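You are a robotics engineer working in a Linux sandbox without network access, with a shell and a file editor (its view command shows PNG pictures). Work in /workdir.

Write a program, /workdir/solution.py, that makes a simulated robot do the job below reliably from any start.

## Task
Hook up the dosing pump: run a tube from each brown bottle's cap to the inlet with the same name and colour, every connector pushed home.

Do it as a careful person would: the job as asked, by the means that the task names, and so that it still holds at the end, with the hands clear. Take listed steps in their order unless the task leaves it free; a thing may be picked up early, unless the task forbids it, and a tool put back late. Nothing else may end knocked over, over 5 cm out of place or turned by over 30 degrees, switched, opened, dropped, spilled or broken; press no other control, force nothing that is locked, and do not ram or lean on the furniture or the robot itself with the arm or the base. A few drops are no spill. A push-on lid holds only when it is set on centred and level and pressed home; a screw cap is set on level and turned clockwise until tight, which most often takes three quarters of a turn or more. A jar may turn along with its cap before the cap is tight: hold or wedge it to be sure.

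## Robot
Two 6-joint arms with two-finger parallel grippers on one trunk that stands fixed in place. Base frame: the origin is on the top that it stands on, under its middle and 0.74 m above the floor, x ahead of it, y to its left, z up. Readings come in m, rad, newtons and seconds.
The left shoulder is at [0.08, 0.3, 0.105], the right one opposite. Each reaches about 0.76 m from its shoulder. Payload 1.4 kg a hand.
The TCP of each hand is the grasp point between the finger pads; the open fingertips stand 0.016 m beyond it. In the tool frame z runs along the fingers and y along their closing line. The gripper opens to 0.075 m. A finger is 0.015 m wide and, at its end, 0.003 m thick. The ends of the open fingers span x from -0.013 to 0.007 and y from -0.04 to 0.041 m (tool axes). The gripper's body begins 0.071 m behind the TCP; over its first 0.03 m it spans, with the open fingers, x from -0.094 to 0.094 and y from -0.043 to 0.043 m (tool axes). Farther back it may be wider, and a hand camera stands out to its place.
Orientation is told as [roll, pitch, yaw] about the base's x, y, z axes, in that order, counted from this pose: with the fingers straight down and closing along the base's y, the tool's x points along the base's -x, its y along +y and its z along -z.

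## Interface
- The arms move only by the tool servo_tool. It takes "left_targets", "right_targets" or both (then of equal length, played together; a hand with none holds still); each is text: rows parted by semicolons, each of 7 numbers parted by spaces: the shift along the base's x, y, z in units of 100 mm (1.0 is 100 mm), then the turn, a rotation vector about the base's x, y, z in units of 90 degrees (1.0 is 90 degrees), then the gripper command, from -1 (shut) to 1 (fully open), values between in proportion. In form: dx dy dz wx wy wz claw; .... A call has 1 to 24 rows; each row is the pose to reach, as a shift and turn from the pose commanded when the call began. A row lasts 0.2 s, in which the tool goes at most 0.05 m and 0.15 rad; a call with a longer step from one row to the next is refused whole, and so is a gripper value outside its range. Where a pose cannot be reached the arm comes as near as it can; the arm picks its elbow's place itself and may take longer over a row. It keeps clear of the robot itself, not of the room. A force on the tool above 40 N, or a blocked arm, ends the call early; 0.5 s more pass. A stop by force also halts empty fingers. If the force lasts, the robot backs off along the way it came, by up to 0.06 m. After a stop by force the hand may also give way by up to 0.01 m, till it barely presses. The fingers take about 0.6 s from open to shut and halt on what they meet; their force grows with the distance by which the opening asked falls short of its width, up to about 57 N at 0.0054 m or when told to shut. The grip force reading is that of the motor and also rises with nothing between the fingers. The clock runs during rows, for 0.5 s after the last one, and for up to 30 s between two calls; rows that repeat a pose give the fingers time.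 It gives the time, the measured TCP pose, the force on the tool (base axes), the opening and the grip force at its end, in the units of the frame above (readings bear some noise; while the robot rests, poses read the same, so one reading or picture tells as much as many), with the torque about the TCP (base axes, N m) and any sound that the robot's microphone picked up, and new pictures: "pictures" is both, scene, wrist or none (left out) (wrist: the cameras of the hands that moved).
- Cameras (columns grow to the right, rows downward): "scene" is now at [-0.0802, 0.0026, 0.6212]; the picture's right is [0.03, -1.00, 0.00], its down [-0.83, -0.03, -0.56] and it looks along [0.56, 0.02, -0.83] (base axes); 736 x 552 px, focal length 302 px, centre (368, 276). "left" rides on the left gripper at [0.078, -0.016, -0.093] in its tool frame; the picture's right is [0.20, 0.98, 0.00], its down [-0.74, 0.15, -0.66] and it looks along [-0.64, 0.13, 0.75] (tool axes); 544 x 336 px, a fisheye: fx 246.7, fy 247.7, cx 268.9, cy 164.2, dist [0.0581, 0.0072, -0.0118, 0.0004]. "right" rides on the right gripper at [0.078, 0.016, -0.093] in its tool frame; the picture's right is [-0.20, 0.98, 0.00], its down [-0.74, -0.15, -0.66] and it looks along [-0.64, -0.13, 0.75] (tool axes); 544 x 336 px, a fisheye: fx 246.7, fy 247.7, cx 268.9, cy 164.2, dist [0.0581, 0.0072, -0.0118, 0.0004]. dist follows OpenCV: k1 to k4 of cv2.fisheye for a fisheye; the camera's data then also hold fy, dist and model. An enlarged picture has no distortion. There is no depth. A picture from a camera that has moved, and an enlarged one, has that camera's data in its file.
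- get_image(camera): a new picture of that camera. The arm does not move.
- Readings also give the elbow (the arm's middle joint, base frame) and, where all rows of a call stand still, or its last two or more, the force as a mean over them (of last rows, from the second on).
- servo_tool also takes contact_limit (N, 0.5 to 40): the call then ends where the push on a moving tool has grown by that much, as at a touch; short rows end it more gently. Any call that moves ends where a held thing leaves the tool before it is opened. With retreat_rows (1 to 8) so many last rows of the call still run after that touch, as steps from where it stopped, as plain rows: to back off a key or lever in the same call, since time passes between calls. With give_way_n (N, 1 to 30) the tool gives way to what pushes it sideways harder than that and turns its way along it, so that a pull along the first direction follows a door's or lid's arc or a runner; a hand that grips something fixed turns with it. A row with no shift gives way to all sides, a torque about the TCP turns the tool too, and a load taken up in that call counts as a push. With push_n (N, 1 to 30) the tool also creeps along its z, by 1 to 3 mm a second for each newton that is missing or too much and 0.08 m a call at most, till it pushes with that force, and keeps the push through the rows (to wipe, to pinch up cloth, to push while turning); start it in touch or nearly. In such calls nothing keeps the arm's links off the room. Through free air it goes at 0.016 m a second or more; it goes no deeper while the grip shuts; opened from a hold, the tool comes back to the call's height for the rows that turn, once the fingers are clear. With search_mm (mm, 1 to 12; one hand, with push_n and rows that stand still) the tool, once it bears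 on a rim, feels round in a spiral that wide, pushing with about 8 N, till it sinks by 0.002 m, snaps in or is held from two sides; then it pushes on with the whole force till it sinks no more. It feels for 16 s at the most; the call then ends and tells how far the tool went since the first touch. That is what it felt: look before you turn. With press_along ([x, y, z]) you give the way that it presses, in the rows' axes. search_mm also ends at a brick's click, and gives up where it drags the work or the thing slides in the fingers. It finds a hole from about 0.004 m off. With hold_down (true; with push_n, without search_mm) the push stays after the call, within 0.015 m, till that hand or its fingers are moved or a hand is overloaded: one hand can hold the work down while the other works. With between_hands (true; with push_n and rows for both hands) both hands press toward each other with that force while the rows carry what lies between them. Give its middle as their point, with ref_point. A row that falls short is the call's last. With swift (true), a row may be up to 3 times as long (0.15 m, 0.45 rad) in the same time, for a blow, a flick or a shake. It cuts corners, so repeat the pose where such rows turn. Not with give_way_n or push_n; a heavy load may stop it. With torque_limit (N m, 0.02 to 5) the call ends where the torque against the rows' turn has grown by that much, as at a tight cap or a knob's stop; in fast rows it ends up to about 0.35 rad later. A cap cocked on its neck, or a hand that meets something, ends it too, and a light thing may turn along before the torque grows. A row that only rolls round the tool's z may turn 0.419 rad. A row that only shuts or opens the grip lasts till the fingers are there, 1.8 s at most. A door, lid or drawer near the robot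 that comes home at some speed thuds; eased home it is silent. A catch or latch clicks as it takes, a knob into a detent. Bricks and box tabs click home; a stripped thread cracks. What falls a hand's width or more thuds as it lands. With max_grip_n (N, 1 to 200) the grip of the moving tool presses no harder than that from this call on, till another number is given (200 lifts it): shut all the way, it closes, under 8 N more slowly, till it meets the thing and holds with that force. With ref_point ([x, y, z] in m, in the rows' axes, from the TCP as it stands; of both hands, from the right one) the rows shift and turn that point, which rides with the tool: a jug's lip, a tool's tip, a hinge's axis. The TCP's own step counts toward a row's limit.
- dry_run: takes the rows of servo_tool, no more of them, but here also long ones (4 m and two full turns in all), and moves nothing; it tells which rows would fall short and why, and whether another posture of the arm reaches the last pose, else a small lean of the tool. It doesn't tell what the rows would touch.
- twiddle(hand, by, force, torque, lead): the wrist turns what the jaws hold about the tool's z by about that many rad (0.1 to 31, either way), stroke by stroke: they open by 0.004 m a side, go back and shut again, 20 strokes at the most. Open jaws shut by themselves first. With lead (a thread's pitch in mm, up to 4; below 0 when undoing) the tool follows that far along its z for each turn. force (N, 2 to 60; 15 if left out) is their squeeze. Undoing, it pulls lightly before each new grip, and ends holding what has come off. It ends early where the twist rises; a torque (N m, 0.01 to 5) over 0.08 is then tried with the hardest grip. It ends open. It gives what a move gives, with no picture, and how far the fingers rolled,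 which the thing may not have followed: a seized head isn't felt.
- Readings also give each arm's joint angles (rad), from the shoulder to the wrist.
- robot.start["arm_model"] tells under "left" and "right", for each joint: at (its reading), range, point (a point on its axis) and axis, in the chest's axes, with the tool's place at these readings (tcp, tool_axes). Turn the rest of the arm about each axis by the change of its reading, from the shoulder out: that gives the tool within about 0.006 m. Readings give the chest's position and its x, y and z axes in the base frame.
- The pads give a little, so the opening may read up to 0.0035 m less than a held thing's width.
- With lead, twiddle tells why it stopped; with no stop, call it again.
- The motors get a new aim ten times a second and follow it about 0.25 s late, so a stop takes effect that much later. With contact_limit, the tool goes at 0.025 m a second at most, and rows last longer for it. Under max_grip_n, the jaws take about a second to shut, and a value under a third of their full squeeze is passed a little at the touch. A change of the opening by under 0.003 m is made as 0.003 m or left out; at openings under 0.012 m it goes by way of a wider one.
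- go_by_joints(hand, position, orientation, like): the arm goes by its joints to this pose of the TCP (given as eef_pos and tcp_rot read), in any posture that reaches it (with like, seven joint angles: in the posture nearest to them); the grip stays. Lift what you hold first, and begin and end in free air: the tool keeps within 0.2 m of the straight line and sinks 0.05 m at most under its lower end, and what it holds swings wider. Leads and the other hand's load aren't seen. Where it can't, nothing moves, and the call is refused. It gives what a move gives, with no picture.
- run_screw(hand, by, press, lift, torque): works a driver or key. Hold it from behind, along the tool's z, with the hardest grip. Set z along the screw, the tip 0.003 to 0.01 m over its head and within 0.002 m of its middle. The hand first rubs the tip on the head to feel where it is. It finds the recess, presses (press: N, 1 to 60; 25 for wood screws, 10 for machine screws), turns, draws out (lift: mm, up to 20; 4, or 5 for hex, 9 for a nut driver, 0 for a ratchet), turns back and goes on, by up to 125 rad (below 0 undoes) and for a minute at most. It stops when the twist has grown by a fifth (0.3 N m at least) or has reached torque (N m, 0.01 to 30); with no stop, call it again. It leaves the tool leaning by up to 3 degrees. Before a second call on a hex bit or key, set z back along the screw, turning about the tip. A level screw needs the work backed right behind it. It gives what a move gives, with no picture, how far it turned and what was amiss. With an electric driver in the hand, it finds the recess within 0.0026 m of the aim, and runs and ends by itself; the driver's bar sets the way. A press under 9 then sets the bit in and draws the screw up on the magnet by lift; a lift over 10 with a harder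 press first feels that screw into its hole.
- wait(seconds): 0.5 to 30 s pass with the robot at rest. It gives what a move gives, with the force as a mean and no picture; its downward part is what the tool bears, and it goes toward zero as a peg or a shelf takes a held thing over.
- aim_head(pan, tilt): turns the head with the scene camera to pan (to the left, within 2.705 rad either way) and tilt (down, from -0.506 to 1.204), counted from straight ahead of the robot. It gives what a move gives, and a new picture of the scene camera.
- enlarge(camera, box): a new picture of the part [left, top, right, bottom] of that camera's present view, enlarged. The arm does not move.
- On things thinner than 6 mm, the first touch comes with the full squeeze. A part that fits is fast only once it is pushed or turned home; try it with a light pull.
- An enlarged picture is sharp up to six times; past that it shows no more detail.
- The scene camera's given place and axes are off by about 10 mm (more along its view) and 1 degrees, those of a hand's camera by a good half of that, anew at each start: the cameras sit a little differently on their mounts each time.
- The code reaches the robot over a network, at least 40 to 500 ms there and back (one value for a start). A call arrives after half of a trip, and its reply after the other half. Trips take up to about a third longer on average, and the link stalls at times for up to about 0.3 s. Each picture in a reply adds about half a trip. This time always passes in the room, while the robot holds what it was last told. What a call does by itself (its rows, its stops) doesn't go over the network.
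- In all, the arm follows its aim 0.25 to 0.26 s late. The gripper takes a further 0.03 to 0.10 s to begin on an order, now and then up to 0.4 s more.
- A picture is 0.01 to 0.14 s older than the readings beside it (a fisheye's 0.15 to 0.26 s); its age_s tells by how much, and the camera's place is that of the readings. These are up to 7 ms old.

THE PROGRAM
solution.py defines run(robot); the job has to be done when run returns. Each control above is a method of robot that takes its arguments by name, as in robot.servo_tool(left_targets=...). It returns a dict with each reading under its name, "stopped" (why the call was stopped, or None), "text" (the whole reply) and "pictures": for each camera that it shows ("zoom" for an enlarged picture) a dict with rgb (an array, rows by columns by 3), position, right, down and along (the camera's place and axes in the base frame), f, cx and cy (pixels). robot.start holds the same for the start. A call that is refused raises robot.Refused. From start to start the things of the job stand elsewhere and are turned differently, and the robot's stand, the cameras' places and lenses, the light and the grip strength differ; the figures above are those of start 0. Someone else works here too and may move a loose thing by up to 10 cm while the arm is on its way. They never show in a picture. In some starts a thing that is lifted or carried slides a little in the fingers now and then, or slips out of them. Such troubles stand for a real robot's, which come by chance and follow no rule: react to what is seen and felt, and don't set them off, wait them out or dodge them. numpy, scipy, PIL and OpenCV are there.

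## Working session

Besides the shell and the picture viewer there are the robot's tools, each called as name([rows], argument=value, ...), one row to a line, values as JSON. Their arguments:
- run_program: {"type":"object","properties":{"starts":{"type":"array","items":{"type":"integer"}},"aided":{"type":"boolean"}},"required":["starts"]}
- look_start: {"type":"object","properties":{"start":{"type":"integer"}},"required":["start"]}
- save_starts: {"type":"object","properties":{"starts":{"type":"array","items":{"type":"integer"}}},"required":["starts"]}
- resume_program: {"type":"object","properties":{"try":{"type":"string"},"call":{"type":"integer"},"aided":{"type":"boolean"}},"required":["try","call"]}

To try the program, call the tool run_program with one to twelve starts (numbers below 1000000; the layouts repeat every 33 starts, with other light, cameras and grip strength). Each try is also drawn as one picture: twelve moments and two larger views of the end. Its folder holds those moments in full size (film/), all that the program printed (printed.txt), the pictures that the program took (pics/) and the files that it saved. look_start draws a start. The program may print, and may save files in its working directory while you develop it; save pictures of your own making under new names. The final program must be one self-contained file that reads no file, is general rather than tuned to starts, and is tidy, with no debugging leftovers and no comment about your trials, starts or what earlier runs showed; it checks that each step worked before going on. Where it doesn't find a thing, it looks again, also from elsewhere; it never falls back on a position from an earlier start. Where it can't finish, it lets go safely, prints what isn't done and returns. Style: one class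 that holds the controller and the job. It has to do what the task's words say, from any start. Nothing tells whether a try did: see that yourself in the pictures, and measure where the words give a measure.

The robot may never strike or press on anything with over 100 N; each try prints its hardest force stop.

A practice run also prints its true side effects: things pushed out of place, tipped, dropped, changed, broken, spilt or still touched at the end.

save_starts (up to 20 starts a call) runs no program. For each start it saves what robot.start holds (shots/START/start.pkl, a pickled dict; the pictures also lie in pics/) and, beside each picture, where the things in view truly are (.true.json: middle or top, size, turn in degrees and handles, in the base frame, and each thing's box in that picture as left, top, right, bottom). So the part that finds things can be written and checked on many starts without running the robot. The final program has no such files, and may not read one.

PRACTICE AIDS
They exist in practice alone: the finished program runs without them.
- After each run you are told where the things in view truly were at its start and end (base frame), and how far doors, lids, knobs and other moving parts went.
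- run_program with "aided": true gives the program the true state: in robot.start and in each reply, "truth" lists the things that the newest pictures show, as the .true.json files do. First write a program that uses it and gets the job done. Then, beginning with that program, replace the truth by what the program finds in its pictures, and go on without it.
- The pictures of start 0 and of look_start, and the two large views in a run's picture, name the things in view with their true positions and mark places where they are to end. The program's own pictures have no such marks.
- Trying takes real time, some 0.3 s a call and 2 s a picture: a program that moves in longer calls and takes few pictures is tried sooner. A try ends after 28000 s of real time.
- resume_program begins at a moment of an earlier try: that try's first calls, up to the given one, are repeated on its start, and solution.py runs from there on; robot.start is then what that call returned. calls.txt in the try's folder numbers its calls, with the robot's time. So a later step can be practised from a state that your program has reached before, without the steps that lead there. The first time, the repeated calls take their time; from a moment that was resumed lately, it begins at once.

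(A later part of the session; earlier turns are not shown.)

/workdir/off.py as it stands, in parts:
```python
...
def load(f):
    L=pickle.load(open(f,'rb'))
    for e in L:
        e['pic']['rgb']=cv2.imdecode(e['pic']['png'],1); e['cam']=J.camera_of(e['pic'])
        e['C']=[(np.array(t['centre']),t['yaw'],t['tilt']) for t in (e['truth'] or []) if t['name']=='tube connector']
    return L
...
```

```bash
cd /workdir && cat dev.py mk.py sw.py ed.py; sed -n '/def swing/,/def ready_connector/p' src_047/7_plug.py
```

```text
# ================= development wrapper =================
import pickle, traceback, base64, time
np.set_printoptions(precision=4,suppress=True,linewidth=200)
ZOOMS=[]
STATE=None
STOP_AFTER=None
def r1(x,n=1): return float(round(x,n))
def mm(v): return '('+' '.join('%.1f'%(x*1e3) for x in v)+')'
class Dev(PumpHookup):
    n=0; truth=None; steps=0; depth=0
    def log(s,*a): print('%4d %5.0f'%(s.n,s.now['time']),*a,file=s.out,flush=True)
    def say(s,m): s.log('SAY',m); print(m)
    def call(s,control,**k):
        r=super().call(control,**k)
        s.n+=1
        if control=='enlarge':
            h=k['camera']; ZOOMS.append(dict(n=s.n,h=h,pose=None if h=='scene' else s.pose(h),lens=s.lens.get(h),width=s.now.get(h+'_width'),caller=[f.name for f in traceback.extract_stack() if f.name in ('sight','inspect','pick','survey','calibrate_lens','find_sockets','follow_pump','search','open_sockets')][-1:],pic={a:b for a,b in r['pictures']['zoom'].items() if a!='rgb'},truth=r.get('truth')))
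            pickle.dump(ZOOMS,open('zooms.pkl','wb'))
        if r.get('truth'): s.truth=r['truth']
        if r.get('stopped') and 'as much as was asked' not in r['stopped']: s.log('STOP',r['stopped'][:140])
        for l in r['text'].splitlines():
            if l.startswith('heard') or 'short' in l or 'first touch' in l: s.log('   TXT',l.replace('hand out of reach, approached as far as the arm can','').replace('(1 is at the shoulder)','')[:150])
        if control=='servo_tool':
            f=[np.linalg.norm(s.force(h)) for h in HANDS]; w=[x.name for x in traceback.extract_stack()]
            if max(f)>6 and not {'press','swing'}&set(w): s.log('   FORCE',s.force('left'),s.force('right'),[x for x in w if x not in('call','play','go','run','step','hook_up','<module>','shift') and x[0]!='_' and 'run_' not in x][-3:])
        return r
    def tc(s,place):
        C=[t for t in s.truth or [] if t['name']=='tube connector']
        if not C: return ''
        t=min(C,key=lambda t:np.linalg.norm(np.array(t['centre'])-place)); return 'true %s yaw %s tilt %s'%(mm(t['centre']),t['yaw'],t['tilt'])
    def survey(s,*a):
        m=super().survey(*a); s.log('survey',' '.join('%s%s%d/%.1f'%('*' if any(c is x for x in m) else '',mm(c['middle'][:2]),np.degrees(np.arctan2(c['axis'][1],c['axis'][0])),c['fit']) for c in s.lying)); return m
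    def sight(s,hand,socket,guess,span):
        r=super().sight(hand,socket,guess,span); s.log('  sight',hand,socket['kind'],'guess',mm(guess),r and (mm(r[0]-guess),np.degrees(r[1][:2]).round(1).tolist())); return r
    def inspect(s,hand):
        r=super().inspect(hand); h=s.held[hand]; s.log('  inspect',hand,r,r and (mm(h['middle']),r1(np.degrees(h['angle'])),r1(np.degrees(h['axis'][1])),r1(h['fit'],2)),'w',s.now[hand+'_width']); return r
    def held_connector(s,cam):
        r=super().held_connector(cam)
        if not r or r['fit']<0.5: s.log('  poor held fit',r)
        return r
    def pick(s,hand,c,proper=True):
        g=s.best_grasp(hand,c,proper); s.log('pick',hand,mm(c['middle']),proper,'score %.4f open %.3f roll %.2f'%(g['score'],g['opening'],g['axes'][2,1]))
        r=super().pick(hand,c,proper); s.log('  ->',r,'w',s.now[hand+'_width']); return r
    def grasp_pose(s,c,g):
        s.gp=super().grasp_pose(c,g); return s.gp
    def grip(s,hand,opening,**k):
        if k.get('max_grip_n')==200 and not opening: s.log('  closing; apex off',mm(s.where(hand,FINGER_APEX)-s.gp[0]),'z %.1f'%((s.where(hand,FINGER_APEX)[2]-s.bias[hand][2])*1e3),'F',s.force(hand))
        super().grip(hand,opening,**k)
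        if k.get('max_grip_n')==200 and not opening and not 0.008<s.now[hand+'_width']<0.0128:
            s.log('  bad width',s.now[hand+'_width'],s.now[hand+'_finger_force']); s.hand_view(hand,s.where(hand,FINGER_APEX),0.03)
    def play(s,paths,**k):
        r=super().play(paths,**k)
        if getattr(s,'swinging',None) and (k.get('rest')==3 or 'contact_limit' in k or k.get('pace')==0.2):
            h=s.swinging; s.log('    corner',mm(s.where(h,FINGER_CORNER)-s.lane[h]),'F',s.force(h),'w',s.now[h+'_width'])
        return r
    def swing(s,hand,lean):
        s.log('swing',hand,round(lean,2)); s.swinging=hand
        try: super().swing(hand,lean)
        finally: s.swinging=None
    def press(s,hand,aim,R,force):
        r=super().press(hand,aim,R,force)
        if s.held[hand]: s.log('    press %.0f'%force,'tip',mm(s.where(hand,s.held[hand]['tip'])-s.hole),'F',s.force(hand),'rot',np.degrees(s.turn_of(s.pose(hand)[1]@R.T)).round(1))
        return r
    def bear_down(s,hand,place,R,point):
        a=s.where(hand,point); r=super().bear_down(hand,place,R,point); s.log('    bear_down',r,'from',mm(a-place),'to',mm(s.where(hand,point)-place),'F',s.force(hand)); return r
    def align(s,hand,socket,az):
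        r=super().align(hand,socket,az); h=s.held[hand]
        if r: s.hole=r[0]; s.log('  aligned; tip moved',mm(h['tip']-h['middle']-SPIGOT_TIP*h['axis']),'tip-hole',mm(s.where(hand,h['tip'])-r[0]),'q',s.joints(hand).round(2),s.tc(r[0]))
        return r
    def locate(s,hand,socket,hole,span):
        r=super().locate(hand,socket,hole,span)
        if r: s.spotted=r[0]
        if r and span<0.026: s.log('    tip-hole',mm(s.where(hand,s.held[hand]['tip'])-r[0]),s.tc(hole))
        return r
    def push_home(s,hand,R):
        s.hole=s.where(hand,s.held[hand]['tip']); s.log('    on hole',mm(s.hole-s.spotted),'F',s.force(hand)); return super().push_home(hand,R)
    def insert(s,*a):
        r=super().insert(*a); s.log('  insert',r); return r
    def plug_azimuth(s,hand,socket):
        r=super().plug_azimuth(hand,socket); s.log('plug',hand,socket['kind'],mm(socket['place']),'az',r and round(np.degrees(r))); return r
    def lay_out(s,hand):
        r=super().lay_out(hand); s.log('lay_out',hand,mm(r[:2])); return r
    def search(s): super().search(); s.log('SAY search',[mm(c['middle'][:2]) for c in s.lying])
    def open_sockets(s):
        r=super().open_sockets(); s.log('SAY open',[mm(c['place']) for c in r]); return r
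    def follow_pump(s):
        a=[x['place'] for x in s.sockets[4:]]; super().follow_pump(); d=np.array([x['place'] for x in s.sockets[4:]])-a
        P=[(t['centre'],t['yaw']) for t in s.truth or [] if 'pump' in t['name']]
        s.log('SAY pump moved' if abs(d).max()>0.004 else '  pump',mm(d[0][:2]),mm(d[3][:2]),P)
    def set_on(s,hand,spot,R):
        s.trace=[]; s.tr=(hand,spot); r=super().set_on(hand,spot,R); s.log('    set_on',r,len(s.trace),' '.join(s.trace[-24:])); s.tr=None; return r
    def go(s,goals,**k):
        r=super().go(goals,**k)
        if getattr(s,'tr',None) and s.held[s.tr[0]]: s.trace.append('%.1f,%.1f,%.0f'%tuple(1e3*(s.where(s.tr[0],s.held[s.tr[0]]['tip'])-s.tr[1])))
        return r
    def put_down(s,hand):
        if s.held[hand]: s.log('put_down',hand)
        super().put_down(hand)
    def share_a_tube(s):
        s.sharing=True; r=super().share_a_tube(); s.sharing=False; s.log('share',r); return r
    def shift(s,hand,step,**k):
        r=super().shift(hand,step,**k)
        if getattr(s,'sharing',0) and 'contact_limit' in k: s.log('  span %.3f'%np.linalg.norm(s.where('left')-s.where('right')),s.force('left'),s.force('right'))
        return r
    def find_lane(s,hand):
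        super().find_lane(hand); s.log('lane',hand,mm(s.lane[hand]),'bias',mm(s.bias[hand]),'lens',mm(s.lens[hand]))
    def prepare(s):
        if STATE: return
        super().prepare(); s.log('pairs',[(mm(c['place']),mm(i['place']),round(np.degrees(c['hue']))) for c,i in s.pairs])
    def step(s,ends):
        d={k:v for k,v in s.__dict__.items() if k not in('robot','now','out','truth')}
        small=lambda c:dict(c,rgb=np.broadcast_to(np.zeros(1,np.uint8),c['rgb'].shape).shape)
        d['mount']={h:small(c) for h,c in s.mount.items()}; d['head']=small(s.head)
        pickle.dump(d,open('state_%d.pkl'%s.n,'wb')); s.log('--- step',s.steps)
        if s.now['time']>1900: raise KeyboardInterrupt
        if STOP_AFTER is not None and s.steps>=STOP_AFTER: raise KeyboardInterrupt
        s.steps+=1; s.tr=None; s.sharing=False
        super().step(ends)
def run(robot):
    if STATE:
        s=Dev.__new__(Dev); s.__dict__.update(pickle.loads(base64.b64decode(STATE))); s.robot=robot; s.now=robot.start
        for c in list(s.mount.values())+[s.head]: c['rgb']=np.zeros(c['rgb'],np.uint8)
    else: s=Dev(robot)
    s.out=open('log.txt','w')
    try: s.run()
    except KeyboardInterrupt: print('stopped early')
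    except Exception: s.log(traceback.format_exc()); print('CRASH')
# usage: mk.py [final] [state=path] [stop=n] [extra=file]
import sys,glob,base64
a=dict((x.split('=')+[1])[:2] for x in sys.argv[1:])
s=''.join(open(f).read() for f in sorted(glob.glob('/workdir/src/[0-8]*.py')))
if 'final' not in a:
    d=open('/workdir/dev.py').read()
    if 'state' in a: d=d.replace('STATE=None','STATE=%r'%base64.b64encode(open(a['state'],'rb').read()).decode())
    if 'stop' in a: d=d.replace('STOP_AFTER=None','STOP_AFTER='+a['stop'])
    s+=d
    if 'extra' in a: s+=open(a['extra']).read()
open('/workdir/solution.py','w').write(s); compile(s,'solution.py','exec'); print('built',len(s.split('\n')))
# sw.py run...: one line per swing
import sys,re,glob
for f in [x for r in sys.argv[1:] for x in sorted(glob.glob('runs/'+r+'/log.txt'))]:
    pre='';line=None; print('==',f.split('/')[1])
    for l in open(f):
        m=re.search(r"inspect (\w+) True \('\(([^)]*)\)', ([-\d.]+)",l)
        if m:
            v=m[2].split(); cur='(%s,%s)%.0f'%(v[0],v[2],float(m[3]))
            if line: print(line,'=>',cur); line=None
            pre=cur
        elif ' swing ' in l and 'FORCE' not in l: w=l.split(); line='%s %s %s %s |'%(w[0],w[3][0],w[4],pre)
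        elif 'corner' in l and line:
            m=re.search(r'\(([^)]*)\) F \[([^]]*)\] w (\S+)',l); p=m[1].split(); F=m[2].split(); line+=' %.0f,%.0f/%.0f'%(float(p[0]),float(p[2]),float(F[0]))
        elif line and ('lost' in l or 'inspect' in l): print(line,'=> LOST' if 'lost' in l else '=> ?'); line=None
def sub(f,a,b,n=1):
    s=open(f).read(); assert s.count(a)>=1,(f,a); open(f,'w').write(s.replace(a,b,n))
def cut(f,start,end,new=''):
    s=open(f).read(); i=s.index(start); j=s.index(end,i) if end else len(s); open(f,'w').write(s[:i]+new+s[j:])
H,A,M,S,S2,V,P,G,JB=['src/'+x+'.py' for x in ('0_head','1_math','2_move','3_see','4_see2','5_survey','6_pick','7_plug','8_job')]
D='dev.py'
    def swing(self, hand, lean):
        """Draws the spigot against the rack in a loose grip, so that the connector turns in the fingers."""
        other, wall = OTHER[hand], self.lane[hand] + 0.018 * UP
        self.rise(HANDS)
        goals = {hand: [self.reach(hand, wall + [0.07, 0.0, 0.1], FINGERS_DOWN, FINGER_CORNER)]}
        if self.held[other]:
            goals[other] = [self.standby(other, wall[1])]
        self.go(goals, pace=0.7)
        self.go({hand: [self.reach(hand, wall + [0.04, 0.0, 0.04], FINGERS_DOWN, FINGER_CORNER)]})
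        self.settle(hand, wall + 0.035 * AHEAD, FINGERS_DOWN, FINGER_CORNER)
        if not self.holds(hand):
            return
        self.go({hand: [self.reach(hand, wall - 0.01 * AHEAD, FINGERS_DOWN, FINGER_CORNER)]},
                pace=0.25, contact_limit=3)
        met = self.where(hand, FINGER_CORNER)[0]
        self.grip(hand, 0.0, max_grip_n=1)
        aim, height = self.joints(hand), wall[2]
        steps = [(3, 0.0), (5, 0.0)] + [(5, a) for a in np.linspace(0, lean, 1 + int(np.ceil(lean / 0.16)))[1:]]
        for count, (force, angle) in enumerate(steps + [(2, lean)]):
            corner = self.where(hand, FINGER_CORNER)
            height += 0.7 * (wall[2] + min(count, 2) * 0.001 - corner[2])
            R = self.turn(angle * LEFT) @ FINGERS_DOWN
            q = self.joints_for(hand, np.array([max(corner[0], met - 0.02), wall[1], height]) - R @ FINGER_CORNER, R)
            q = q + self.yielding(hand, q, FINGER_CORNER + 0.003 * UP, -force * AHEAD)
            regrip = {"max_grip_n": 200} if count == len(steps) else {}
            stopped = self.play({hand: [aim, q]}, pace=0.5, rest=3, **regrip)
            aim = self.joints(hand) if stopped else q
            if not self.holds(hand):
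                break
        self.play({hand: [aim, self.reach(hand, wall + [0.05, 0.0, 0.03], FINGERS_DOWN, FINGER_CORNER)]},
                  pace=0.7, max_grip_n=200)
        self.go({hand: [self.reach(hand, wall + [0.08, 0.0, 0.08], FINGERS_DOWN, FINGER_CORNER)]}, rest=1)

    # ---------------------------------------------------------------- plugging in

    def plug_axes(self, hand, azimuth, normal):
        """Tool axes that point the held spigot into a hole, with the camera toward this azimuth."""
        axis = self.held[hand]["axis"]
        across = self.unit(np.cross(axis, AHEAD))
        beside = self.unit(np.cross(-normal, self.heading(azimuth)))
        return np.c_[-normal, beside, np.cross(-normal, beside)] @ np.array([axis, across, np.cross(axis, across)])

    def plug_azimuth(self, hand, socket):
        """The way to face that leaves the joints, the bench and the robot itself the most room for the push."""
        tip, options = self.held[hand]["tip"], []
        for azimuth in np.radians(np.arange(120, 241, 10)):
            R = self.plug_axes(hand, azimuth, UP)
            p = socket["place"] - 0.009 * UP - R @ tip
            q = self.joints_for(hand, p + self.bias[hand] + 0.012 * UP, R)
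            if self.joint_room(q) > -0.1:
                loaded = q + self.yielding(hand, q, tip, -26 * UP)
                room = self.clearance(hand, p + 0.012 * UP, R, 0.03)
                score = (min(self.joint_room(q), 0.2) + 10 * min(room, 0.012)
                         - 2 * np.linalg.norm(self.chain(hand, loaded)[0] - p) - 0.03 * abs(azimuth - np.pi))
                options.append((score, azimuth, q, loaded))
        options.sort(key=lambda option: -option[0])
        for _, azimuth, q, loaded in options:
            track = [self.chain(hand, x)[:2] for x in (*np.linspace(self.joints(hand), q, 5), loaded)]
            text = self.call("dry_run", **{hand + "_targets": self.rows(hand, track)})["text"]
            if not re.search(r"short: row [\d, ]*5", text):
                return azimuth
        return options[0][1] if options else None

    def press(self, hand, aim, R, force):
        """One step toward pressing the spigot down with this force, the tool kept at R; returns the new command."""
        J = self.jacobian(hand, self.joints(hand), self.held[hand]["tip"])
        twist = np.r_[0, 0, 0, 0.7 * self.turn_of(R @ self.pose(hand)[1].T)]
        step = (1.1 * J[:3].T @ (self.force(hand) - force * UP) / JOINT_STIFFNESS
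                + np.linalg.solve(J.T @ J + 1e-4 * np.eye(6), J.T @ twist))
        stopped = self.play({hand: [aim, aim + step]}, pace=0.35, rest=2)
        return self.joints(hand) if stopped else aim + step

    def locate(self, hand, socket, hole, span):
        """Sights the hole; returns it as the readings will tell it once the spigot is there, and its seen axis."""
        seen = self.sight(hand, socket, hole, span)
        if seen is None:
            return None
        tip = self.where(hand, self.held[hand]["tip"])
        return tip + self.turn(np.cross(seen[1], UP)) @ (seen[0] - tip), seen[1]

    def align(self, hand, socket, azimuth):
        """Finds the hole from ever nearer; a touch just beyond it tells how far the spigot reaches."""
        held, hole, normal = self.held[hand], socket["place"] + self.bias[hand], UP
        beyond = -0.008 * self.heading(azimuth)
        for offset, span in ((0.045 * UP, 0.055), (0.018 * UP, 0.028), (0.008 * UP + beyond, 0.025)):
            R = self.plug_axes(hand, azimuth, normal)
            self.settle(hand, hole + offset, R, held["tip"], offset[2] / 8)
            if not self.holds(hand):
                return None
            if span > 0.04 and self.inspect(hand) and held["angle"] > self.wanted_angle(hand, socket) + 0.14:
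                held["swung"] = False
                return None
            seen = self.locate(hand, socket, hole, span)
            if not seen:
                return None
            hole, normal = seen[0], self.unit(normal + seen[1] * 3)
        seen = self.bear_down(hand, hole - 0.01 * UP + beyond, R, held["tip"]) and self.sight(hand, socket, hole, 0.025)
        if not seen:
            return None
        lens = self.mount[hand]["place"] + self.lens[hand]
        eye, tip = self.where(hand, lens), self.where(hand, held["tip"])
        held["tip"] = lens + (held["tip"] - lens) * ((seen[0] - eye) @ normal) / ((tip - eye) @ normal)
        return seen[0], self.plug_axes(hand, azimuth, normal)

    def push_home(self, hand, R):
        """Pushes with growing force till the connector snaps in or proves to stand on the rim, and eases off."""
        tip, q = self.held[hand]["tip"], self.joints(hand)
        aim, rim = q + self.yielding(hand, q, tip, -self.force(hand)), self.where(hand, tip)[2]
        self.sounds = ""
        for force in (6, 11, 15, 18, 21, 24, 27, 30, 33):
            aim = self.press(hand, aim, R, force)
            if "snap" in self.sounds or not self.holds(hand) or (force >= 18 and rim - self.where(hand, tip)[2] < 0.004):
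                break
        while self.holds(hand) and force > 1:
            force = max(min(force, self.force(hand)[2]) - 8, 1)
            aim = self.press(hand, aim, R, force)
        return "snap" in self.sounds

    def insert(self, hand, socket, hole, R):
        """Sets the spigot on the hole and pushes it home; where it meets the rim, it tries again."""
        tip, rim = self.held[hand]["tip"], self.where(hand, self.held[hand]["tip"])[2]
        for nudge in (0.0, 0.0, 0.001, -0.001):
            self.shift(hand, (rim + 0.01 - self.where(hand, tip)[2]) * UP)
            self.settle(hand, hole * FLAT + (rim + 0.006) * UP, R, tip)
            seen = self.holds(hand) and self.locate(hand, socket, hole, 0.025)
            if not seen:
                return False
            hole = seen[0]
            spot = hole * FLAT + nudge * self.unit(R[:, 0] * FLAT)
            self.settle(hand, spot + (rim + 0.003) * UP, R, tip, 0.0004)
            for depth in (0.002, 0.0025, 0.003):
                self.go({hand: [self.reach(hand, spot + (rim - depth) * UP, R, tip)]}, pace=0.5, rest=1)
                if np.linalg.norm((self.where(hand, tip) - spot)[:2]) < 0.0008 or self.force(hand)[2] > 4:
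                    break
            if self.push_home(hand, R):
                return True
        return False

    def plug(self, hand, socket):
        """Plugs the held connector into a socket and draws the hand back."""
        other, place, tip = OTHER[hand], socket["place"] + self.bias[hand], self.held[hand]["tip"]
        self.rise(HANDS)
        goals = {hand: [self.upright(hand, place + [0.11, 0.0, 0.1], -AHEAD)]}
        if self.held[other]:
            goals[other] = [self.standby(other, socket["place"][1])]
        else:
            self.park([other])
        self.go(goals, pace=0.7)
        azimuth = self.plug_azimuth(hand, socket)
        if azimuth is None:
            self.held[hand]["proper"] = False
            return
        R = self.plug_axes(hand, azimuth, UP)
        above = [self.reach(hand, place + offset, R, tip) for offset in ([0.09, 0.0, 0.08], [0.02, 0.0, 0.07])]
        self.go({hand: above}, pace=0.7)
        aligned = self.align(hand, socket, azimuth)
        if aligned and self.insert(hand, socket, *aligned):
            socket["plugged"] = True
            self.obstacles.append((socket["place"], LEFT, (0.0, 0.0), BARREL_RADIUS, socket["place"][2] + 0.03))
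            self.held[hand] = None
            self.grip(hand, 0.03)
        self.shift(hand, 0.025 * UP, pace=0.4)
        self.go({hand: above[::-1]}, pace=0.7)
```

```bash
cd /workdir && cat src/5_survey.py; python3 sw.py 049_start0 049_start7 | cut -c1-170
```

```text
    # ---------------------------------------------------------------- surveying

    @staticmethod
    def hue_gap(a, b):
        return abs((a["hue"] - b["hue"] + np.pi) % (2 * np.pi) - np.pi)

    def find_sockets(self):
        """Finds the four caps and the four inlets, and pairs them by their colours."""
        for pan, tilt in ((0.0, 1.0), (0.1, 1.1), (-0.1, 0.9), (0.0, 1.2)):
            self.head = self.camera_of(self.call("aim_head", pan=pan, tilt=tilt)["pictures"]["scene"])
            seen = []
            for cam in map(self.head_view, (0.24, -0.2)):
                seen += [dict(s, place=self.on_level(cam, s["pixel"], SOCKET_HEIGHT[s["kind"]]), plugged=False, tried=[])
                         for s in self.sockets_in(cam, 0.09)]
            found = {"cap": [], "inlet": []}
            for socket in sorted(seen, key=lambda s: -s["score"]):
                same = found[socket["kind"]]
                if len(same) < 4 and all(np.linalg.norm(socket["place"] - s["place"]) > 0.02 for s in same):
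                    same.append(socket)
            caps, inlets = (sorted(found[kind], key=lambda s: -s["place"][1]) for kind in ("cap", "inlet"))
            if len(caps) + len(inlets) < 8 or np.ptp([s["place"][0] for s in caps + inlets]) > 0.06:
                continue
            gaps = np.array([[self.hue_gap(cap, inlet) for inlet in inlets] for cap in caps])
            match = linear_sum_assignment(gaps)
            if gaps[match].max() < 0.35:
                self.sockets = caps + inlets
                self.pairs = [(caps[i], inlets[k]) for i, k in zip(*match)]
                return
        raise RuntimeError("the caps and the inlets were not all found")

    def follow_pump(self):
        """Keeps up with the pump, which stands loose: moves the inlets as one body to where the head sees them."""
        inlets = [s for s in self.sockets if s["kind"] == "inlet"]
        cam = self.head_view(np.mean([s["place"][1] for s in inlets]))
        spots = [(s["place"], self.spot(cam, s, s["place"], 0.12)) for s in inlets]
        spots = np.array([[complex(*place[:2]) for place in pair] for pair in spots if pair[1] is not None])
        for count in range(len(spots), 1, -1):
            for chosen in combinations(spots, count):
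                old, new = np.transpose(chosen)
                turn = np.exp(1j * np.angle(np.vdot(old - old.mean(), new - new.mean())))
                if np.abs(turn * (old - old.mean()) + new.mean() - new).max() < 0.003:
                    for inlet in inlets:
                        place = turn * (complex(*inlet["place"][:2]) - old.mean()) + new.mean()
                        inlet["place"] = np.array([place.real, place.imag, inlet["place"][2]])
                    return self.map_bench()
        return self.map_bench()

    def map_bench(self):
        """Sets up what the hands keep clear of, as (middle, direction, half sizes, rounding, top)."""
        caps, inlets = (np.array([s["place"] * FLAT for s in self.sockets if s["kind"] == kind])
                        for kind in ("cap", "inlet"))
        self.row, self.middle, _ = caps.mean(0)
        across = self.unit(inlets[0] - inlets[-1])
        front = np.cross(across, UP)
        self.obstacles = [(inlets.mean(0) + 0.007 * front, across, (0.108, 0.05), 0.0, 0.079),
                          (inlets.mean(0) + 0.04 * front, across, (0.098, 0.035), 0.0, 0.062)]
        for rack, outer, side in ((caps[:2], caps[0], 1), (caps[2:], caps[3], -1)):
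            self.obstacles.append((rack.mean(0), LEFT, (0.087, RACK_HALF_DEPTH), 0.0, 0.03))
            self.obstacles.append((outer + side * 0.447 * LEFT, LEFT, (0.3, 0.5), 0.0, 0.1))
        for cap in caps:
            self.obstacles += [(cap, LEFT, (0.0, 0.0), 0.032, 0.075), (cap, LEFT, (0.0, 0.0), 0.02, 0.104)]
        self.obstacles += [(s["place"], LEFT, (0.0, 0.0), BARREL_RADIUS, s["place"][2] + 0.03)
                           for s in self.sockets if s["plugged"]]

    def survey(self, sides=(1, -1)):
        """Notes where connectors lie on these sides; returns those that lie where none lay before."""
        seen, kept = [], self.lying
        ys = [self.middle + 0.22 * side - 0.03 for side in sides]
        for cam in map(self.head_view, ys):
            plugs = self.project(cam, np.array([s["place"] + 0.005 * UP for s in self.sockets]))
            for connector in self.lying_connectors(cam, BARREL_RADIUS, 0.0005):
                pixel = self.project(cam, connector["middle"])
                if (connector["fit"] > 0.4 and np.linalg.norm(plugs - pixel, axis=1).min() > 0.035 * cam["f"]
                        and self.nearest(seen, connector["middle"])[1] > 0.008):
                    seen.append(connector)
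        moved = [c for c in seen if self.nearest(kept, c["middle"])[1] > 0.008 and c["fit"] > 0.5]
        self.lying = seen + [c for c in kept if min(abs(c["middle"][1] - y) for y in ys) > 0.24
                             and self.nearest(seen, c["middle"])[1] > 0.008]
        return moved

    def search(self):
        """Looks with the hands' cameras for connectors that the bottles and the pump hide from the head."""
        for hand in HANDS:
            for aside in (0.34, 0.22, 0.1):
                place = np.array([self.row + 0.16, self.middle + aside * SIDE[hand], TRAVEL_HEIGHT])
                self.travel(hand, self.upright(hand, place, SIDE[hand] * LEFT))
                cam = self.hand_view(hand, place * FLAT - [0.06, 0.07 * SIDE[hand], 0.0], 0.13)
                for connector in self.lying_connectors(cam, BARREL_RADIUS + self.bias[hand][2], 0.003):
                    middle = connector["middle"] - self.bias[hand]
                    if connector["fit"] > 0.6 and middle[2] < 0.02 and self.nearest(self.lying, middle)[1] > 0.025:
                        self.lying.append(dict(connector, middle=middle * FLAT + BARREL_RADIUS * UP))
        self.park(HANDS)

    def open_sockets(self):
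        """The sockets whose holes the head sees."""
        holes = [self.on_level(cam, s["pixel"], SOCKET_HEIGHT[s["kind"]])
                 for cam in map(self.head_view, (0.24, -0.2)) for s in self.sockets_in(cam, 0.09)]
        return [s for s in self.sockets if any(np.linalg.norm(hole - s["place"]) < 0.008 for hole in holes)]

    @staticmethod
    def nearest(connectors, place):
        """The connector nearest to a place in plan, and how far off it is."""
        gaps = [np.linalg.norm((c["middle"] - place)[:2]) for c in connectors]
        return (connectors[int(np.argmin(gaps))], min(gaps)) if gaps else (None, np.inf)

    @staticmethod
    def room_at(place, connectors):
        """How far a place is, in plan, from these connectors and from the tubes that run on behind them."""
        gaps = [np.linalg.norm((c["middle"] + np.clip((place - c["middle"]) @ c["axis"], back, front) * c["axis"]
                                - place)[:2]) - radius
                for c in connectors for back, front, radius in ((-0.008, 0.012, BARREL_RADIUS), (-0.2, 0.0, 0.002))]
        return min(gaps, default=1.0)

    def calibrate_lens(self, hand):
        for ahead, aside in ((0.16, 0.15), (0.18, 0.12), (0.14, 0.2), (0.17, 0.08), (0.19, 0.18)):
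            place = np.array([self.row + ahead, self.middle + aside * SIDE[hand], 0.07])
            self.go({hand: [self.upright(hand, place + z * UP, SIDE[hand] * LEFT) for z in (0.05, 0.0)]}, rest=1)
            cam = self.hand_view(hand, self.where(hand, FINGER_CORNER), 0.056)
            shift = self.lens_shift(cam, *self.pose(hand), self.now[hand + "_width"])
            if shift is not None:
                self.lens[hand] = shift
                return
        raise RuntimeError(f"the {hand} hand's camera does not show its fingertips")

    def sight(self, hand, socket, guess, span):
        """The hole of a socket and its axis, as this hand sees them near the guess."""
        cam = self.hand_view(hand, guess, span)
        place = self.spot(cam, socket, guess, span)
        hole = place is not None and self.fit_socket(cam, socket, place)
        return hole if hole and abs(hole[0][2] - guess[2]) < 0.4 * span and hole[1][2] > 0.98 else None

    def find_lane(self, hand):
        """Locates this hand's rack by its own camera and the bench before it by touch."""
        caps = [s for s in self.sockets if s["kind"] == "cap" and (s["place"][1] - self.middle) * SIDE[hand] > 0]
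        gap = np.mean([s["place"] for s in caps], 0)
        self.opening[hand] = 0.0
        for offset in ((0.04, 0.0, 0.055), (0.03, 0.015, 0.07), (0.06, -0.015, 0.05)):
            self.go({hand: [self.upright(hand, gap + [0.12, 0.0, 0.05], -AHEAD),
                            self.upright(hand, gap + offset, -AHEAD)]}, rest=1)
            holes = [self.sight(hand, s, s["place"], 0.055) for s in caps]
            if all(holes):
                break
        else:
            raise RuntimeError(f"the {hand} hand does not see its bottles")
        self.bias[hand] = np.mean([hole[0] for hole in holes], 0) - gap
        lane = gap * FLAT + [RACK_HALF_DEPTH, 0.016 * SIDE[hand], 0.0]
        spots = [lane + [x, y, 0.0] for x in np.arange(0.09, 0.14, 0.011) for y in (0.0, -0.02, 0.02)]
        spots.sort(key=lambda spot: -min(self.room_at(spot, self.lying), 0.02))
        spots = spots[0], next(s for s in spots if abs(s[0] - spots[0][0]) > 0.01)
        self.go({hand: [self.upright(hand, spots[0] + self.bias[hand] + 0.14 * UP, -AHEAD)]})
        heights = []
        for spot in spots:
            self.go({hand: [self.upright(hand, spot + self.bias[hand] + 0.04 * UP, -AHEAD)]})
            if self.shift(hand, -0.045 * UP, pace=0.25, contact_limit=3):
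                heights.append(self.where(hand, FINGER_APEX)[2])
            self.shift(hand, 0.025 * UP)
        if not heights:
            raise RuntimeError(f"the {hand} hand does not feel the bench")
        self.bias[hand][2] = min(heights)
        self.lane[hand] = lane + self.bias[hand]

== 049_start0
86 l 0.05 (4.4,13.9)56 | 9,15/-1 9,15/-2 8,23/1 7,18/2 -5,21/5 -6,21/7 -4,19/4 => (-0.4,15.0)20
109 r 0.13 (5.4,14.1)59 | 11,14/-1 11,14/-0 10,22/2 9,18/3 -5,21/4 -6,20/4 -5,20/4 => (-0.1,15.9)18
301 r 0.04 (-0.7,13.7)56 | 6,17/-1 5,17/-0 5,21/2 3,20/3 -6,19/6 -6,19/6 -5,18/2 => (-5.0,15.2)40
313 r 0.04 (-5.0,15.2)40 | -2,17/-0 -2,17/0 0,22/-2 -5,21/3 -6,18/6 -6,18/6 -5,18/2 => (-5.3,15.3)40
327 r 0.04 (-5.3,15.3)40 | -2,17/-1 -2,17/0 -1,24/-0 -5,21/3 -6,20/6 -6,17/6 -4,17/2 => (-5.2,15.1)40
377 r 0.04 (2.0,13.8)58 | 9,18/0 9,18/-0 8,22/1 6,18/3 -5,20/5 -6,20/7 -5,18/3 => (-3.1,15.0)30
394 r 0.15 (-3.1,15.0)30 | -2,16/-1 -2,16/-0 -4,18/2 -5,18/5 -6,22/4 -5,22/2 => (-3.1,15.4)27
410 l 0.3 (4.9,14.0)56 | 9,18/2 9,17/2 4,22/2 -5,20/3 -6,20/8 -6,18/8 -7,15/8 -6,16/4 => (-1.8,14.2)12
582 l 0.11 (4.1,13.7)57 | 9,17/-2 9,16/-0 8,24/1 7,18/2 -5,20/5 -6,19/5 -4,18/2 => (-2.3,15.0)24
600 r 0.24 (0.9,13.4)57 | 8,18/-1 8,17/0 7,23/0 5,19/2 -1,20/4 -6,19/4 -6,18/4 -6,18/2 => (-4.9,15.0)26
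613 r 0.45 (-4.9,15.0)26 | -2,17/-1 -2,18/0 -4,19/2 -5,19/5 -6,19/5 -7,20/3 -7,21/3 -6,20/0 => (-5.4,14.7)17
757 r 0.0 (2.1,13.9)58 | 8,18/-1 7,18/-0 6,22/1 5,18/3 -5,19/6 -4,18/4 => (-3.0,15.5)32
769 r 0.1 (-3.0,15.5)32 | -2,16/-1 -2,17/-0 -5,19/2 -5,19/5 -6,19/4 -5,19/2 => (-3.2,15.5)30
785 l 0.35 (2.9,13.7)60 | 8,13/-1 8,13/-1 7,22/2 6,20/2 -5,22/4 -5,18/5 -6,16/5 -7,16/4 -6,18/0 => (-3.9,14.5)14
801 l 0.45 (-3.9,14.5)14 | 14,19/-1 9,18/-0 2,19/-2 -3,19/-1 -3,19/-1 -4,19/3 -5,19/5 -6,18/4 -6,18/3 -7,20/4 -7,20/0 => (-4.3,14.1)7
== 049_start7
105 l 0.04 (1.5,12.6)60 | 6,19/1 6,18/3 4,22/2 -6,19/4 -7,19/8 -7,18/6 -6,18/3 => (-3.8,16.4)32
117 l 0.17 (-3.8,16.4)32 | -3,18/0 -3,18/0 -6,18/4 -6,18/7 -6,18/4 -7,18/5 -6,19/2 => (-4.7,16.6)26
133 r 0.12 (1.9,14.7)58 | 7,17/-1 7,17/0 6,24/0 -2,20/2 -4,21/6 -5,22/5 -4,22/3 => (-1.3,16.5)27
147 r 0.25 (-1.3,16.5)27 | 26,20/-0 25,20/-0 22,20/-2 18,20/-1 18,21/-0 -0,21/1 -4,22/5 -3,23/2 -1,23/4 0,22/1 => (-1.1,16.6)28
169 r 0.38 (-1.1,16.6)28 | 26,20/-0 26,20/-2 26,20/1 25,20/-0 26,20/-0 5,21/0 -3,21/4 -1,22/2 1,21/3 4,21/2 5,21/2 => (-0.8,16.6)35
224 r 0.12 (1.2,13.1)59 | 8,18/-0 8,18/-1 7,23/2 5,19/2 -4,21/4 -4,18/4 -4,16/2 => (-3.9,14.1)29
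241 r 0.28 (-3.9,14.1)29 | -0,16/-1 -1,16/-1 -4,19/3 -4,19/6 -5,20/5 -5,21/4 -4,20/2 => (-4.5,14.2)23
366 r 0.03 (1.4,13.6)57 | 9,16/-2 9,16/-0 8,23/1 7,18/2 -4,19/4 -5,19/8 -4,19/3 => (-3.3,15.1)32
379 r 0.16 (-3.3,15.1)32 | -1,16/-1 -1,16/1 -3,17/2 -4,18/5 -5,21/4 -4,21/2 => (-3.4,15.4)27
396 l 0.28 (4.5,14.7)58 | 10,18/-1 10,18/0 9,22/2 8,17/2 -6,20/4 -7,20/5 -7,18/5 -6,18/2 => (-3.6,15.7)13
533 l 0.1 (1.4,12.8)56 | 6,18/3 6,18/3 2,22/2 -6,18/5 -7,19/9 -7,16/7 -6,16/4 => (-3.5,15.1)25
549 r 0.2 (-0.0,13.4)56 | 8,17/0 8,17/-0 8,23/1 6,19/4 2,19/5 -4,20/4 -5,19/4 -4,18/2 => (-5.0,14.7)30
562 r 0.44 (-5.0,14.7)30 | -1,18/-0 -1,18/0 -4,18/4 -4,18/6 -5,19/4 -5,21/4 -4,21/4 -4,21/2 => (-6.3,14.7)19
692 r 0.0 (2.5,13.8)58 | 9,17/0 9,17/0 7,22/2 6,18/2 -4,20/4 -4,18/5 => (-3.1,15.6)32
703 r 0.1 (-3.1,15.6)32 | -1,18/-0 -2,18/1 -3,19/4 -4,19/6 -5,19/4 -3,19/1 => (-3.0,15.5)30
723 l 0.35 (1.7,12.4)59 | 7,16/-0 8,17/0 7,23/1 6,18/2 2,19/5 -6,18/2 -7,18/4 -8,18/5 -7,18/1 => (-8.3,14.3)28
781 l 0.35 (1.7,13.9)56 | 6,18/2 6,18/2 1,20/1 -6,19/4 -7,19/8 -7,17/7 -7,16/6 -8,16/7 -7,16/3 => (-5.6,14.8)17
795 l 0.5 (-5.6,14.8)17 | -2,17/-0 -4,17/-1 -6,19/2 -6,19/5 -6,18/4 -7,19/4 -8,21/4 -9,22/3 -8,21/1 => (-6.9,14.5)8
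```

```bash
cd /workdir && cat sm.py | head -40; awk '$1>=325 && $1<=395' runs/049_start9/log.txt | grep -v -e corner -e 'sight' | cut -c1-200; ls runs/049_start9 runs/049_start9/film
```

```text
# sm.py run: short summary of each start of a batch
import sys,glob,re
for d in sorted(glob.glob('/workdir/runs/'+sys.argv[1]+'*')):
    try: L=open(d+'/log.txt').read().splitlines()
    except Exception: print(d,'no log'); continue
    out=[]; 
    for l in L:
        m=re.match(r'\s*(\d+)\s+(\d+) (.*)',l)
        if not m: out.append(l[:150]); continue
        n,t,x=m.groups(); x=x.strip(); w=x.split()
        if x.startswith('pick'): out.append('P%s%s'%(w[1][0],'' if 'True' in x else '~'))
        elif x.startswith('-> False'): out.append('MISS@'+n)
        elif x.startswith('lay_out'): out.append('lay')
        elif x.startswith('share False'): out.append('NOSHARE@'+n)
        elif x.startswith('swing'): out.append('S'+w[1][0])
        elif x.startswith('inspect'): out.append(re.search(r"', (-?[\d.]+)",x).group(1).split('.')[0]+'°' if 'True' in x else 'INSPECT?@'+n)
        elif x.startswith('plug'): out.append('[%s %s az%s'%(w[1][0],w[2],w[-1]))
        elif x.startswith('on hole'): out.append('push')
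        elif x.startswith('insert'): out.append('OK]'+n if 'True' in x else 'FAIL]@'+n)
        elif x.startswith('sight') and x.endswith('None'): out.append('BLIND@'+n)
        elif x.startswith('SAY'): out.append('"%s"@%s'%(x[4:],n))
        elif x.startswith('put_down'): out.append('PUT%s@%s'%(w[1][0],n))
        elif x.startswith('STOP'): out.append('STOP(%s)@%s'%(x.split(': ')[1][:18],n))
        elif x.startswith('FORCE') or (x.startswith('TXT') and 'snap' not in x and 'would fall' not in x):
            k='F' if x[0]=='F' else ('heard:'+w[2] if 'heard' in x else 'short')
            if out and out[-1].startswith(k+'@'): out[-1]=out[-1].split('x')[0]+'x%d'%(int((out[-1].split('x')+['1'])[1])+1)
            else: out.append(k+'@'+n)
    print(d.split('/')[-1],'t=%s'%t,' '.join(out)[:int(sys.argv[2]) if len(sys.argv)>2 else 1500]); print()
 325   529   span 0.473 [-1.  -0.5 -0.2] [0.3 1.1 0.4]
 326   530 share True
 326   530 --- step 11
 329   536   inspect right True ('(1.4 0.1 13.4)', 59.1, 0.3, 0.88) w 0.0105
 329   536 swing right 0.05
 341   561   inspect right True ('(-0.6 -0.3 14.3)', 47.8, 0.9, 0.78) w 0.0105
 341   561 swing right 0.05
 353   582   inspect right True ('(-2.3 -0.0 15.0)', 27.5, 0.6, 0.89) w 0.0105
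 353   582 --- step 12
 354   584    FORCE [-0.1 -0.4 -0.3] [-3.7  0.5 -6.3] ['ready_connector', 'travel', 'rise']
 357   591   inspect left True ('(2.7 0.2 13.9)', 58.3, 1.1, 0.93) w 0.0103
 357   591 swing left 0.3
 370   613   inspect left True ('(-5.1 0.5 14.7)', 20.3, -0.0, 0.9) w 0.0105
 370   613 swing left 0.46
 383   637   inspect left True ('(-5.8 0.0 14.5)', 11.4, -0.1, 0.94) w 0.0105
 383   637 --- step 13
 384   637   pump (0.0 0.0) (0.0 0.0) [([0.185, 0.05, 0.039], 85.0)]
 386   645    FORCE [ 1.4 -0.8  0.3] [-0.1 -3.9 -9.2] ['work', 'plug', 'travel']
 387   645 plug right inlet (162.5 23.3 78.0) az 170
 388   649    TXT heard: pop
 390   651   inspect right True ('(-2.6 0.4 14.6)', 27.8, 0.5, 0.9) w 0.0105
runs/049_start9:
calls.txt
film
film.png
log.txt
pics
printed.txt
solution.py
state_1017.pkl
state_1049.pkl
state_1091.pkl
state_133.pkl
state_141.pkl
state_161.pkl
state_176.pkl
state_220.pkl
state_257.pkl
state_289.pkl
state_306.pkl
state_326.pkl
state_353.pkl
state_37.pkl
state_383.pkl
state_416.pkl
state_453.pkl
state_470.pkl
state_490.pkl
state_518.pkl
state_53.pkl
state_563.pkl
state_597.pkl
state_629.pkl
state_648.pkl
state_668.pkl
state_706.pkl
state_712.pkl
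state_734.pkl
state_772.pkl
state_778.pkl
state_798.pkl
state_839.pkl
state_845.pkl
state_865.pkl
state_87.pkl
state_902.pkl
state_908.pkl
state_928.pkl
state_953.pkl
state_989.pkl
state_997.pkl
zooms.pkl

runs/049_start9/film:
00_0s.png
01_51s.png
02_98s.png
03_182s.png
04_291s.png
05_448s.png
06_654s.png
07_808s.png
08_994s.png
09_1294s.png
10_1594s.png
11_1921s.png
```

```bash
cd /workdir && cat xw.py; python3 -c "
from PIL import Image
a=[Image.open('runs/049_start9/film/'+n) for n in ('05_448s.png','06_654s.png')]
print(a[0].size)
w,h=a[0].size
im=Image.new('RGB',(2*w,h)); [im.paste(x,(i*w,0)) for i,x in enumerate(a)]; im.save('v/a.png')"; awk '$1>=700 && $1<=815' runs/049_start19/log.txt | grep -e FORCE -e STOP -e TXT -e step -e pick -e SAY -e swing -e plug | cut -c1-170
```

```text
# watch: a head picture after every travelling move
_call=Dev.call
def watching(s,control,**k):
    r=_call(s,control,**k)
    w=[x.name for x in traceback.extract_stack()]
    if control=='servo_tool' and not {'press','settle','swing','bear_down','insert'}&set(w):
        z=s.robot.enlarge(camera='scene',box=[190,150,550,420])
        P=[(t['centre'],t['yaw']) for t in z.get('truth') or [] if 'pump' in t['name']]
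        s.log('  watch',P,mm(s.where('left')),mm(s.where('right')),s.force('left'),s.force('right'))
        cv2.imwrite('w_%04d.jpg'%s.n,np.asarray(z['pictures']['zoom']['rgb'])[...,::-1])
    return r
Dev.call=watching
_play=PumpHookup.play
def play_short(s,paths,**k):
    if max(map(len,paths.values()))>2:
        for i in range(max(map(len,paths.values()))-1):
            st=_play(s,{h:[p[min(i,len(p)-1)],p[min(i+1,len(p)-1)]] for h,p in paths.items()},**k)
            if st: return st
        return None
    return _play(s,paths,**k)
PumpHookup.play=play_short
(640, 400)
 704  1048 SAY search ['(315.0 255.8)', '(287.8 -232.2)']
 704  1048 pick left (315.0 255.8 6.0) True score 0.0196 open 0.026 roll 0.00
 716  1064 --- step 22
 719  1068 pick right (296.0 -157.2 6.0) True score 0.0113 open 0.026 roll 0.00
 727  1085    FORCE [-0.6 -0.1 -0.5] [2.5 2.6 7.4] ['pick', 'pick', 'settle']
 728  1086    FORCE [-1.9 -0.1 -0.3] [ 4.4  3.5 10. ] ['pick', 'pick', 'settle']
 729  1087    FORCE [-1.   1.2  0. ] [ 5.9  2.8 12.4] ['pick', 'pick', 'settle']
 731  1088    FORCE [-1.   0.5 -0.6] [ 8.2  6.3 17.5] ['pick', 'pick', 'settle']
 732  1090    FORCE [-0.7  1.   0. ] [10.2  7.5 22.4] ['pick', 'pick', 'settle']
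 733  1091    FORCE [-0.2  0.6 -0.6] [11.2  8.3 26. ] ['pick', 'pick', 'settle']
 734  1092    FORCE [-1.1 -0.3 -0.2] [13.3  8.9 30.9] ['pick', 'pick', 'settle']
 735  1093    FORCE [-0.6  0.1 -0.6] [13.2 10.8 34.9] ['pick', 'pick', 'settle']
 736  1094 STOP stopped in row 2 (right hand): the force on the tool passed its limit at 42 N (the readings are from after the stop); the commanded pose is 
 736  1094 SAY stopped in row 2 (right hand): the force on the tool passed its limit at 42 N (the readings are from after the stop); the commanded pose is now the measure
 736  1094 --- step 23
 746  1121 pick right (441.2 -109.7 5.9) True score 0.0220 open 0.020 roll 0.00
 765  1150 --- step 24
 768  1156 swing right 0.0
 779  1174 swing right 0.0
 792  1196 swing right 0.0
 806  1217 --- step 25
 807  1219    FORCE [ 1.4  1.  -0.3] [-5.2  4.2 -7.7] ['ready_connector', 'travel', 'rise']
 808  1224    TXT heard: pop
 810  1226 swing left 0.19
```

View /workdir/v/a.png

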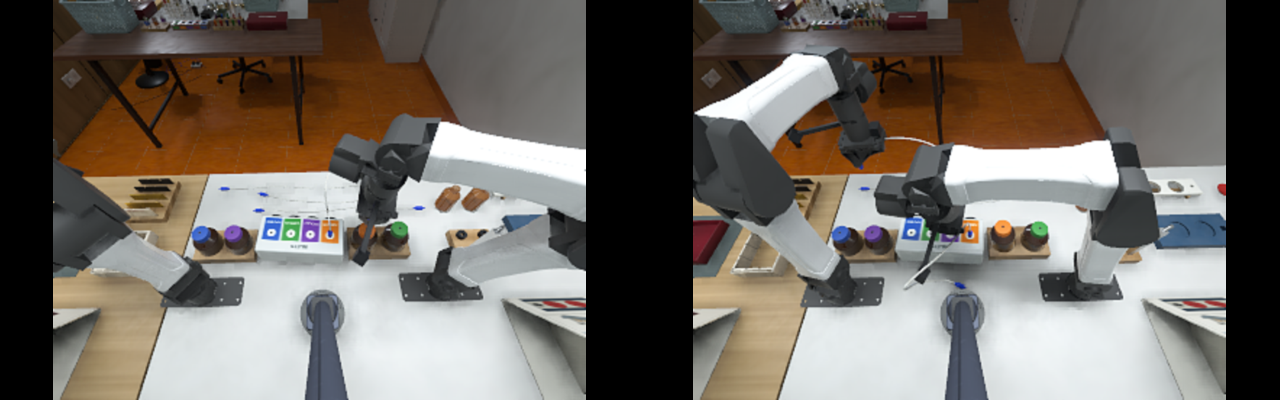

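```bash
cd /workdir && python3 mk.py state=runs/049_start9/state_326.pkl stop=13 extra=xw.py; sed -n 326,328p runs/049_start9/calls.txt | cut -c1-120; python3 - <<E
import pickle
d=pickle.load(open('runs/049_start9/state_326.pkl','rb')); print(d['steps'])
E
```

```text
built 1459
326 530.2 s servo_tool
327 534.7 s servo_tool
328 536.4 s servo_tool
11
```

resume_program(try="049_start9", call=326, aided=true)

```text
start 9: the program ran to its end; ended at 670 s after 92 calls; force stops 0; side effects: feed tube a is still touched; feed tube b is still touched; feed tube is still touched; feed tube is still touched; picture: runs/050_start9/film.png
truly, at the start (base frame, m): feed tube middle [0.383, 0.066, 0.003]; tube connector middle [0.385, -0.181, 0.006], turned 0.0 degrees; tube connector middle [0.381, 0.313, 0.006], turned -180.0 degrees; feed tube middle [0.36, -0.019, 0.003]; tube connector middle [0.36, -0.266, 0.006], turned 0.0 degrees; tube connector middle [0.362, 0.228, 0.006], turned 180.0 degrees; feed tube middle [0.293, -0.059, 0.003]; tube connector middle [0.29, -0.305, 0.006], turned -1.0 degrees; tube connector middle [0.295, 0.189, 0.006], turned 179.0 degrees; feed tube middle [0.248, 0.086, 0.003]; tube connector middle [0.231, -0.161, 0.006], turned -4.0 degrees; tube connector middle [0.264, 0.332, 0.006], turned 176.0 degrees; catch bottle middle [0.3, -0.383, 0.046], turned 90.0 degrees; catch bottle middle [0.3, -0.467, 0.046], turned 90.0 degrees; marine feed bottle middle [0.175, 0.295, 0.055], turned 90.0 degrees; violet feed bottle middle [0.175, 0.215, 0.055], turned 90.0 degrees
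truly, at the end (base frame, m): feed tube middle [0.383, 0.066, 0.003]; tube connector middle [0.385, -0.181, 0.006], turned 0.0 degrees; tube connector middle [0.381, 0.313, 0.006], turned -180.0 degrees; feed tube middle [0.342, -0.058, 0.003]; tube connector middle [0.355, 0.182, 0.006], turned 164.0 degrees; feed tube middle [0.441, 0.174, 0.167]; tube connector middle [0.354, 0.029, 0.149], turned 14.0 degrees; tube connector middle [0.393, 0.267, 0.071], turned -67.0 degrees; feed tube middle [0.259, -0.056, 0.189]; tube connector middle [0.188, -0.109, 0.117], turned -86.0 degrees; tube connector middle [0.173, -0.024, 0.086], turned -56.0 degrees; dosing pump middle [0.185, 0.05, 0.039], turned 85.0 degrees; marine feed bottle middle [0.175, 0.295, 0.055], turned 90.0 degrees; violet feed bottle middle [0.175, 0.215, 0.055], turned 90.0 degrees; amber feed bottle middle [0.179, -0.113, 0.058], turned 88.0 degrees; black divider middle [0.395, 0.525, 0.03], turned 90.0 degrees
stopped early
```

```bash
cd /workdir && grep watch runs/050_start9/log.txt | cut -c1-10,50-200 | head -30; cat > wm.py <<'E'
# wm.py run cols n1 n2 ...: montage of watch pictures
import sys,glob
from PIL import Image,ImageDraw
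d='runs/'+sys.argv[1]; cols=int(sys.argv[2]); fs=sorted(glob.glob(d+'/w_*.jpg'))
if len(sys.argv)>3:
    want=set()
    for a in sys.argv[3:]:
        p=a.split('-'); want|=set(range(int(p[0]),int(p[-1])+1))
    fs=[f for f in fs if int(f[-8:-4]) in want]
w=1500//cols; ims=[Image.open(f) for f in fs]; h=int(w*ims[0].size[1]/ims[0].size[0])
M=Image.new('RGB',(w*cols,h*((len(ims)+cols-1)//cols)))
for i,(f,im) in enumerate(zip(fs,ims)):
    im=im.resize((w,h)); ImageDraw.Draw(im).text((3,3),f[-8:-4],fill='yellow'); M.paste(im,(i%cols*w,i//cols*h))
M.save('v/a.png'); print(len(ims))
E
ls runs/050_start9/w_* | head -30 | tr '\n' ' '
```

```text
 327   535 (353.7 70.3 164.0) (377.1 -171.0 188.1) [-1.8  1.5 -1.3] [-1.3 -1.  -0.6]
 328   537 (353.9 69.9 164.5) (386.3 -165.7 89.9) [-1.1  1.5 -0.4] [-1.6 -0.5  0.1]
 343   562 (354.3 70.1 164.3) (380.9 -165.1 87.8) [-0.5 -0.2 -0.1] [-3.3  0.2 -0.9]
 345   565 (354.3 70.1 164.3) (384.2 -165.9 106.2) [ 0.3 -0.7 -0.4] [-4.3  0.  -2.9]
 360   591 (354.4 70.3 164.3) (383.3 -165.5 88.3) [-0.3 -0.8  0. ] [-3.  -0.4 -0.6]
 362   593 (354.4 70.3 164.3) (383.1 -165.7 104.3) [0.  1.1 0.6] [-3.9 -0.3 -1.6]
 363   5943.8] ['rise', 'play_short', 'watching']
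 363   594 (354.4 70.3 164.3) (383.0 -167.4 130.1) [-0.3  1.1  0.2] [-4.9  0.1 -3.8]
 364   5965.7] ['rise', 'play_short', 'watching']
 364   596 (354.4 70.2 164.3) (384.4 -167.5 156.5) [-0.3 -0.4  0.5] [-5.7  0.6 -5.7]
 365   601 (385.1 271.1 184.0) (352.9 33.5 173.1) [ 2.  -0.2  0.7] [ 0.4  1.7 -0.7]
 366   602 (383.8 270.5 93.5) (352.9 34.0 172.8) [-0.9  0.6  0.5] [-1.6 -1.1 -1.7]
 383   632 (390.5 270.0 89.8) (352.4 33.7 172.2) [-1.7  0.1 -0.2] [-1.1  0.1 -0.7]
 405   669 (386.1 268.2 87.1) (352.0 33.5 171.7) [-2.2 -0.1 -0.6] [ 0.1 -0.5 -0.3]
runs/050_start9/w_0327.jpg runs/050_start9/w_0328.jpg runs/050_start9/w_0343.jpg runs/050_start9/w_0345.jpg runs/050_start9/w_0360.jpg runs/050_start9/w_0362.jpg runs/050_start9/w_0363.jpg runs/050_start9/w_0364.jpg runs/050_start9/w_0365.jpg runs/050_start9/w_0366.jpg runs/050_start9/w_0383.jpg runs/050_start9/w_0405.jpg 
```

```bash
cd /workdir && python3 wm.py 050_start9 3 327-365
```

```text
9
```

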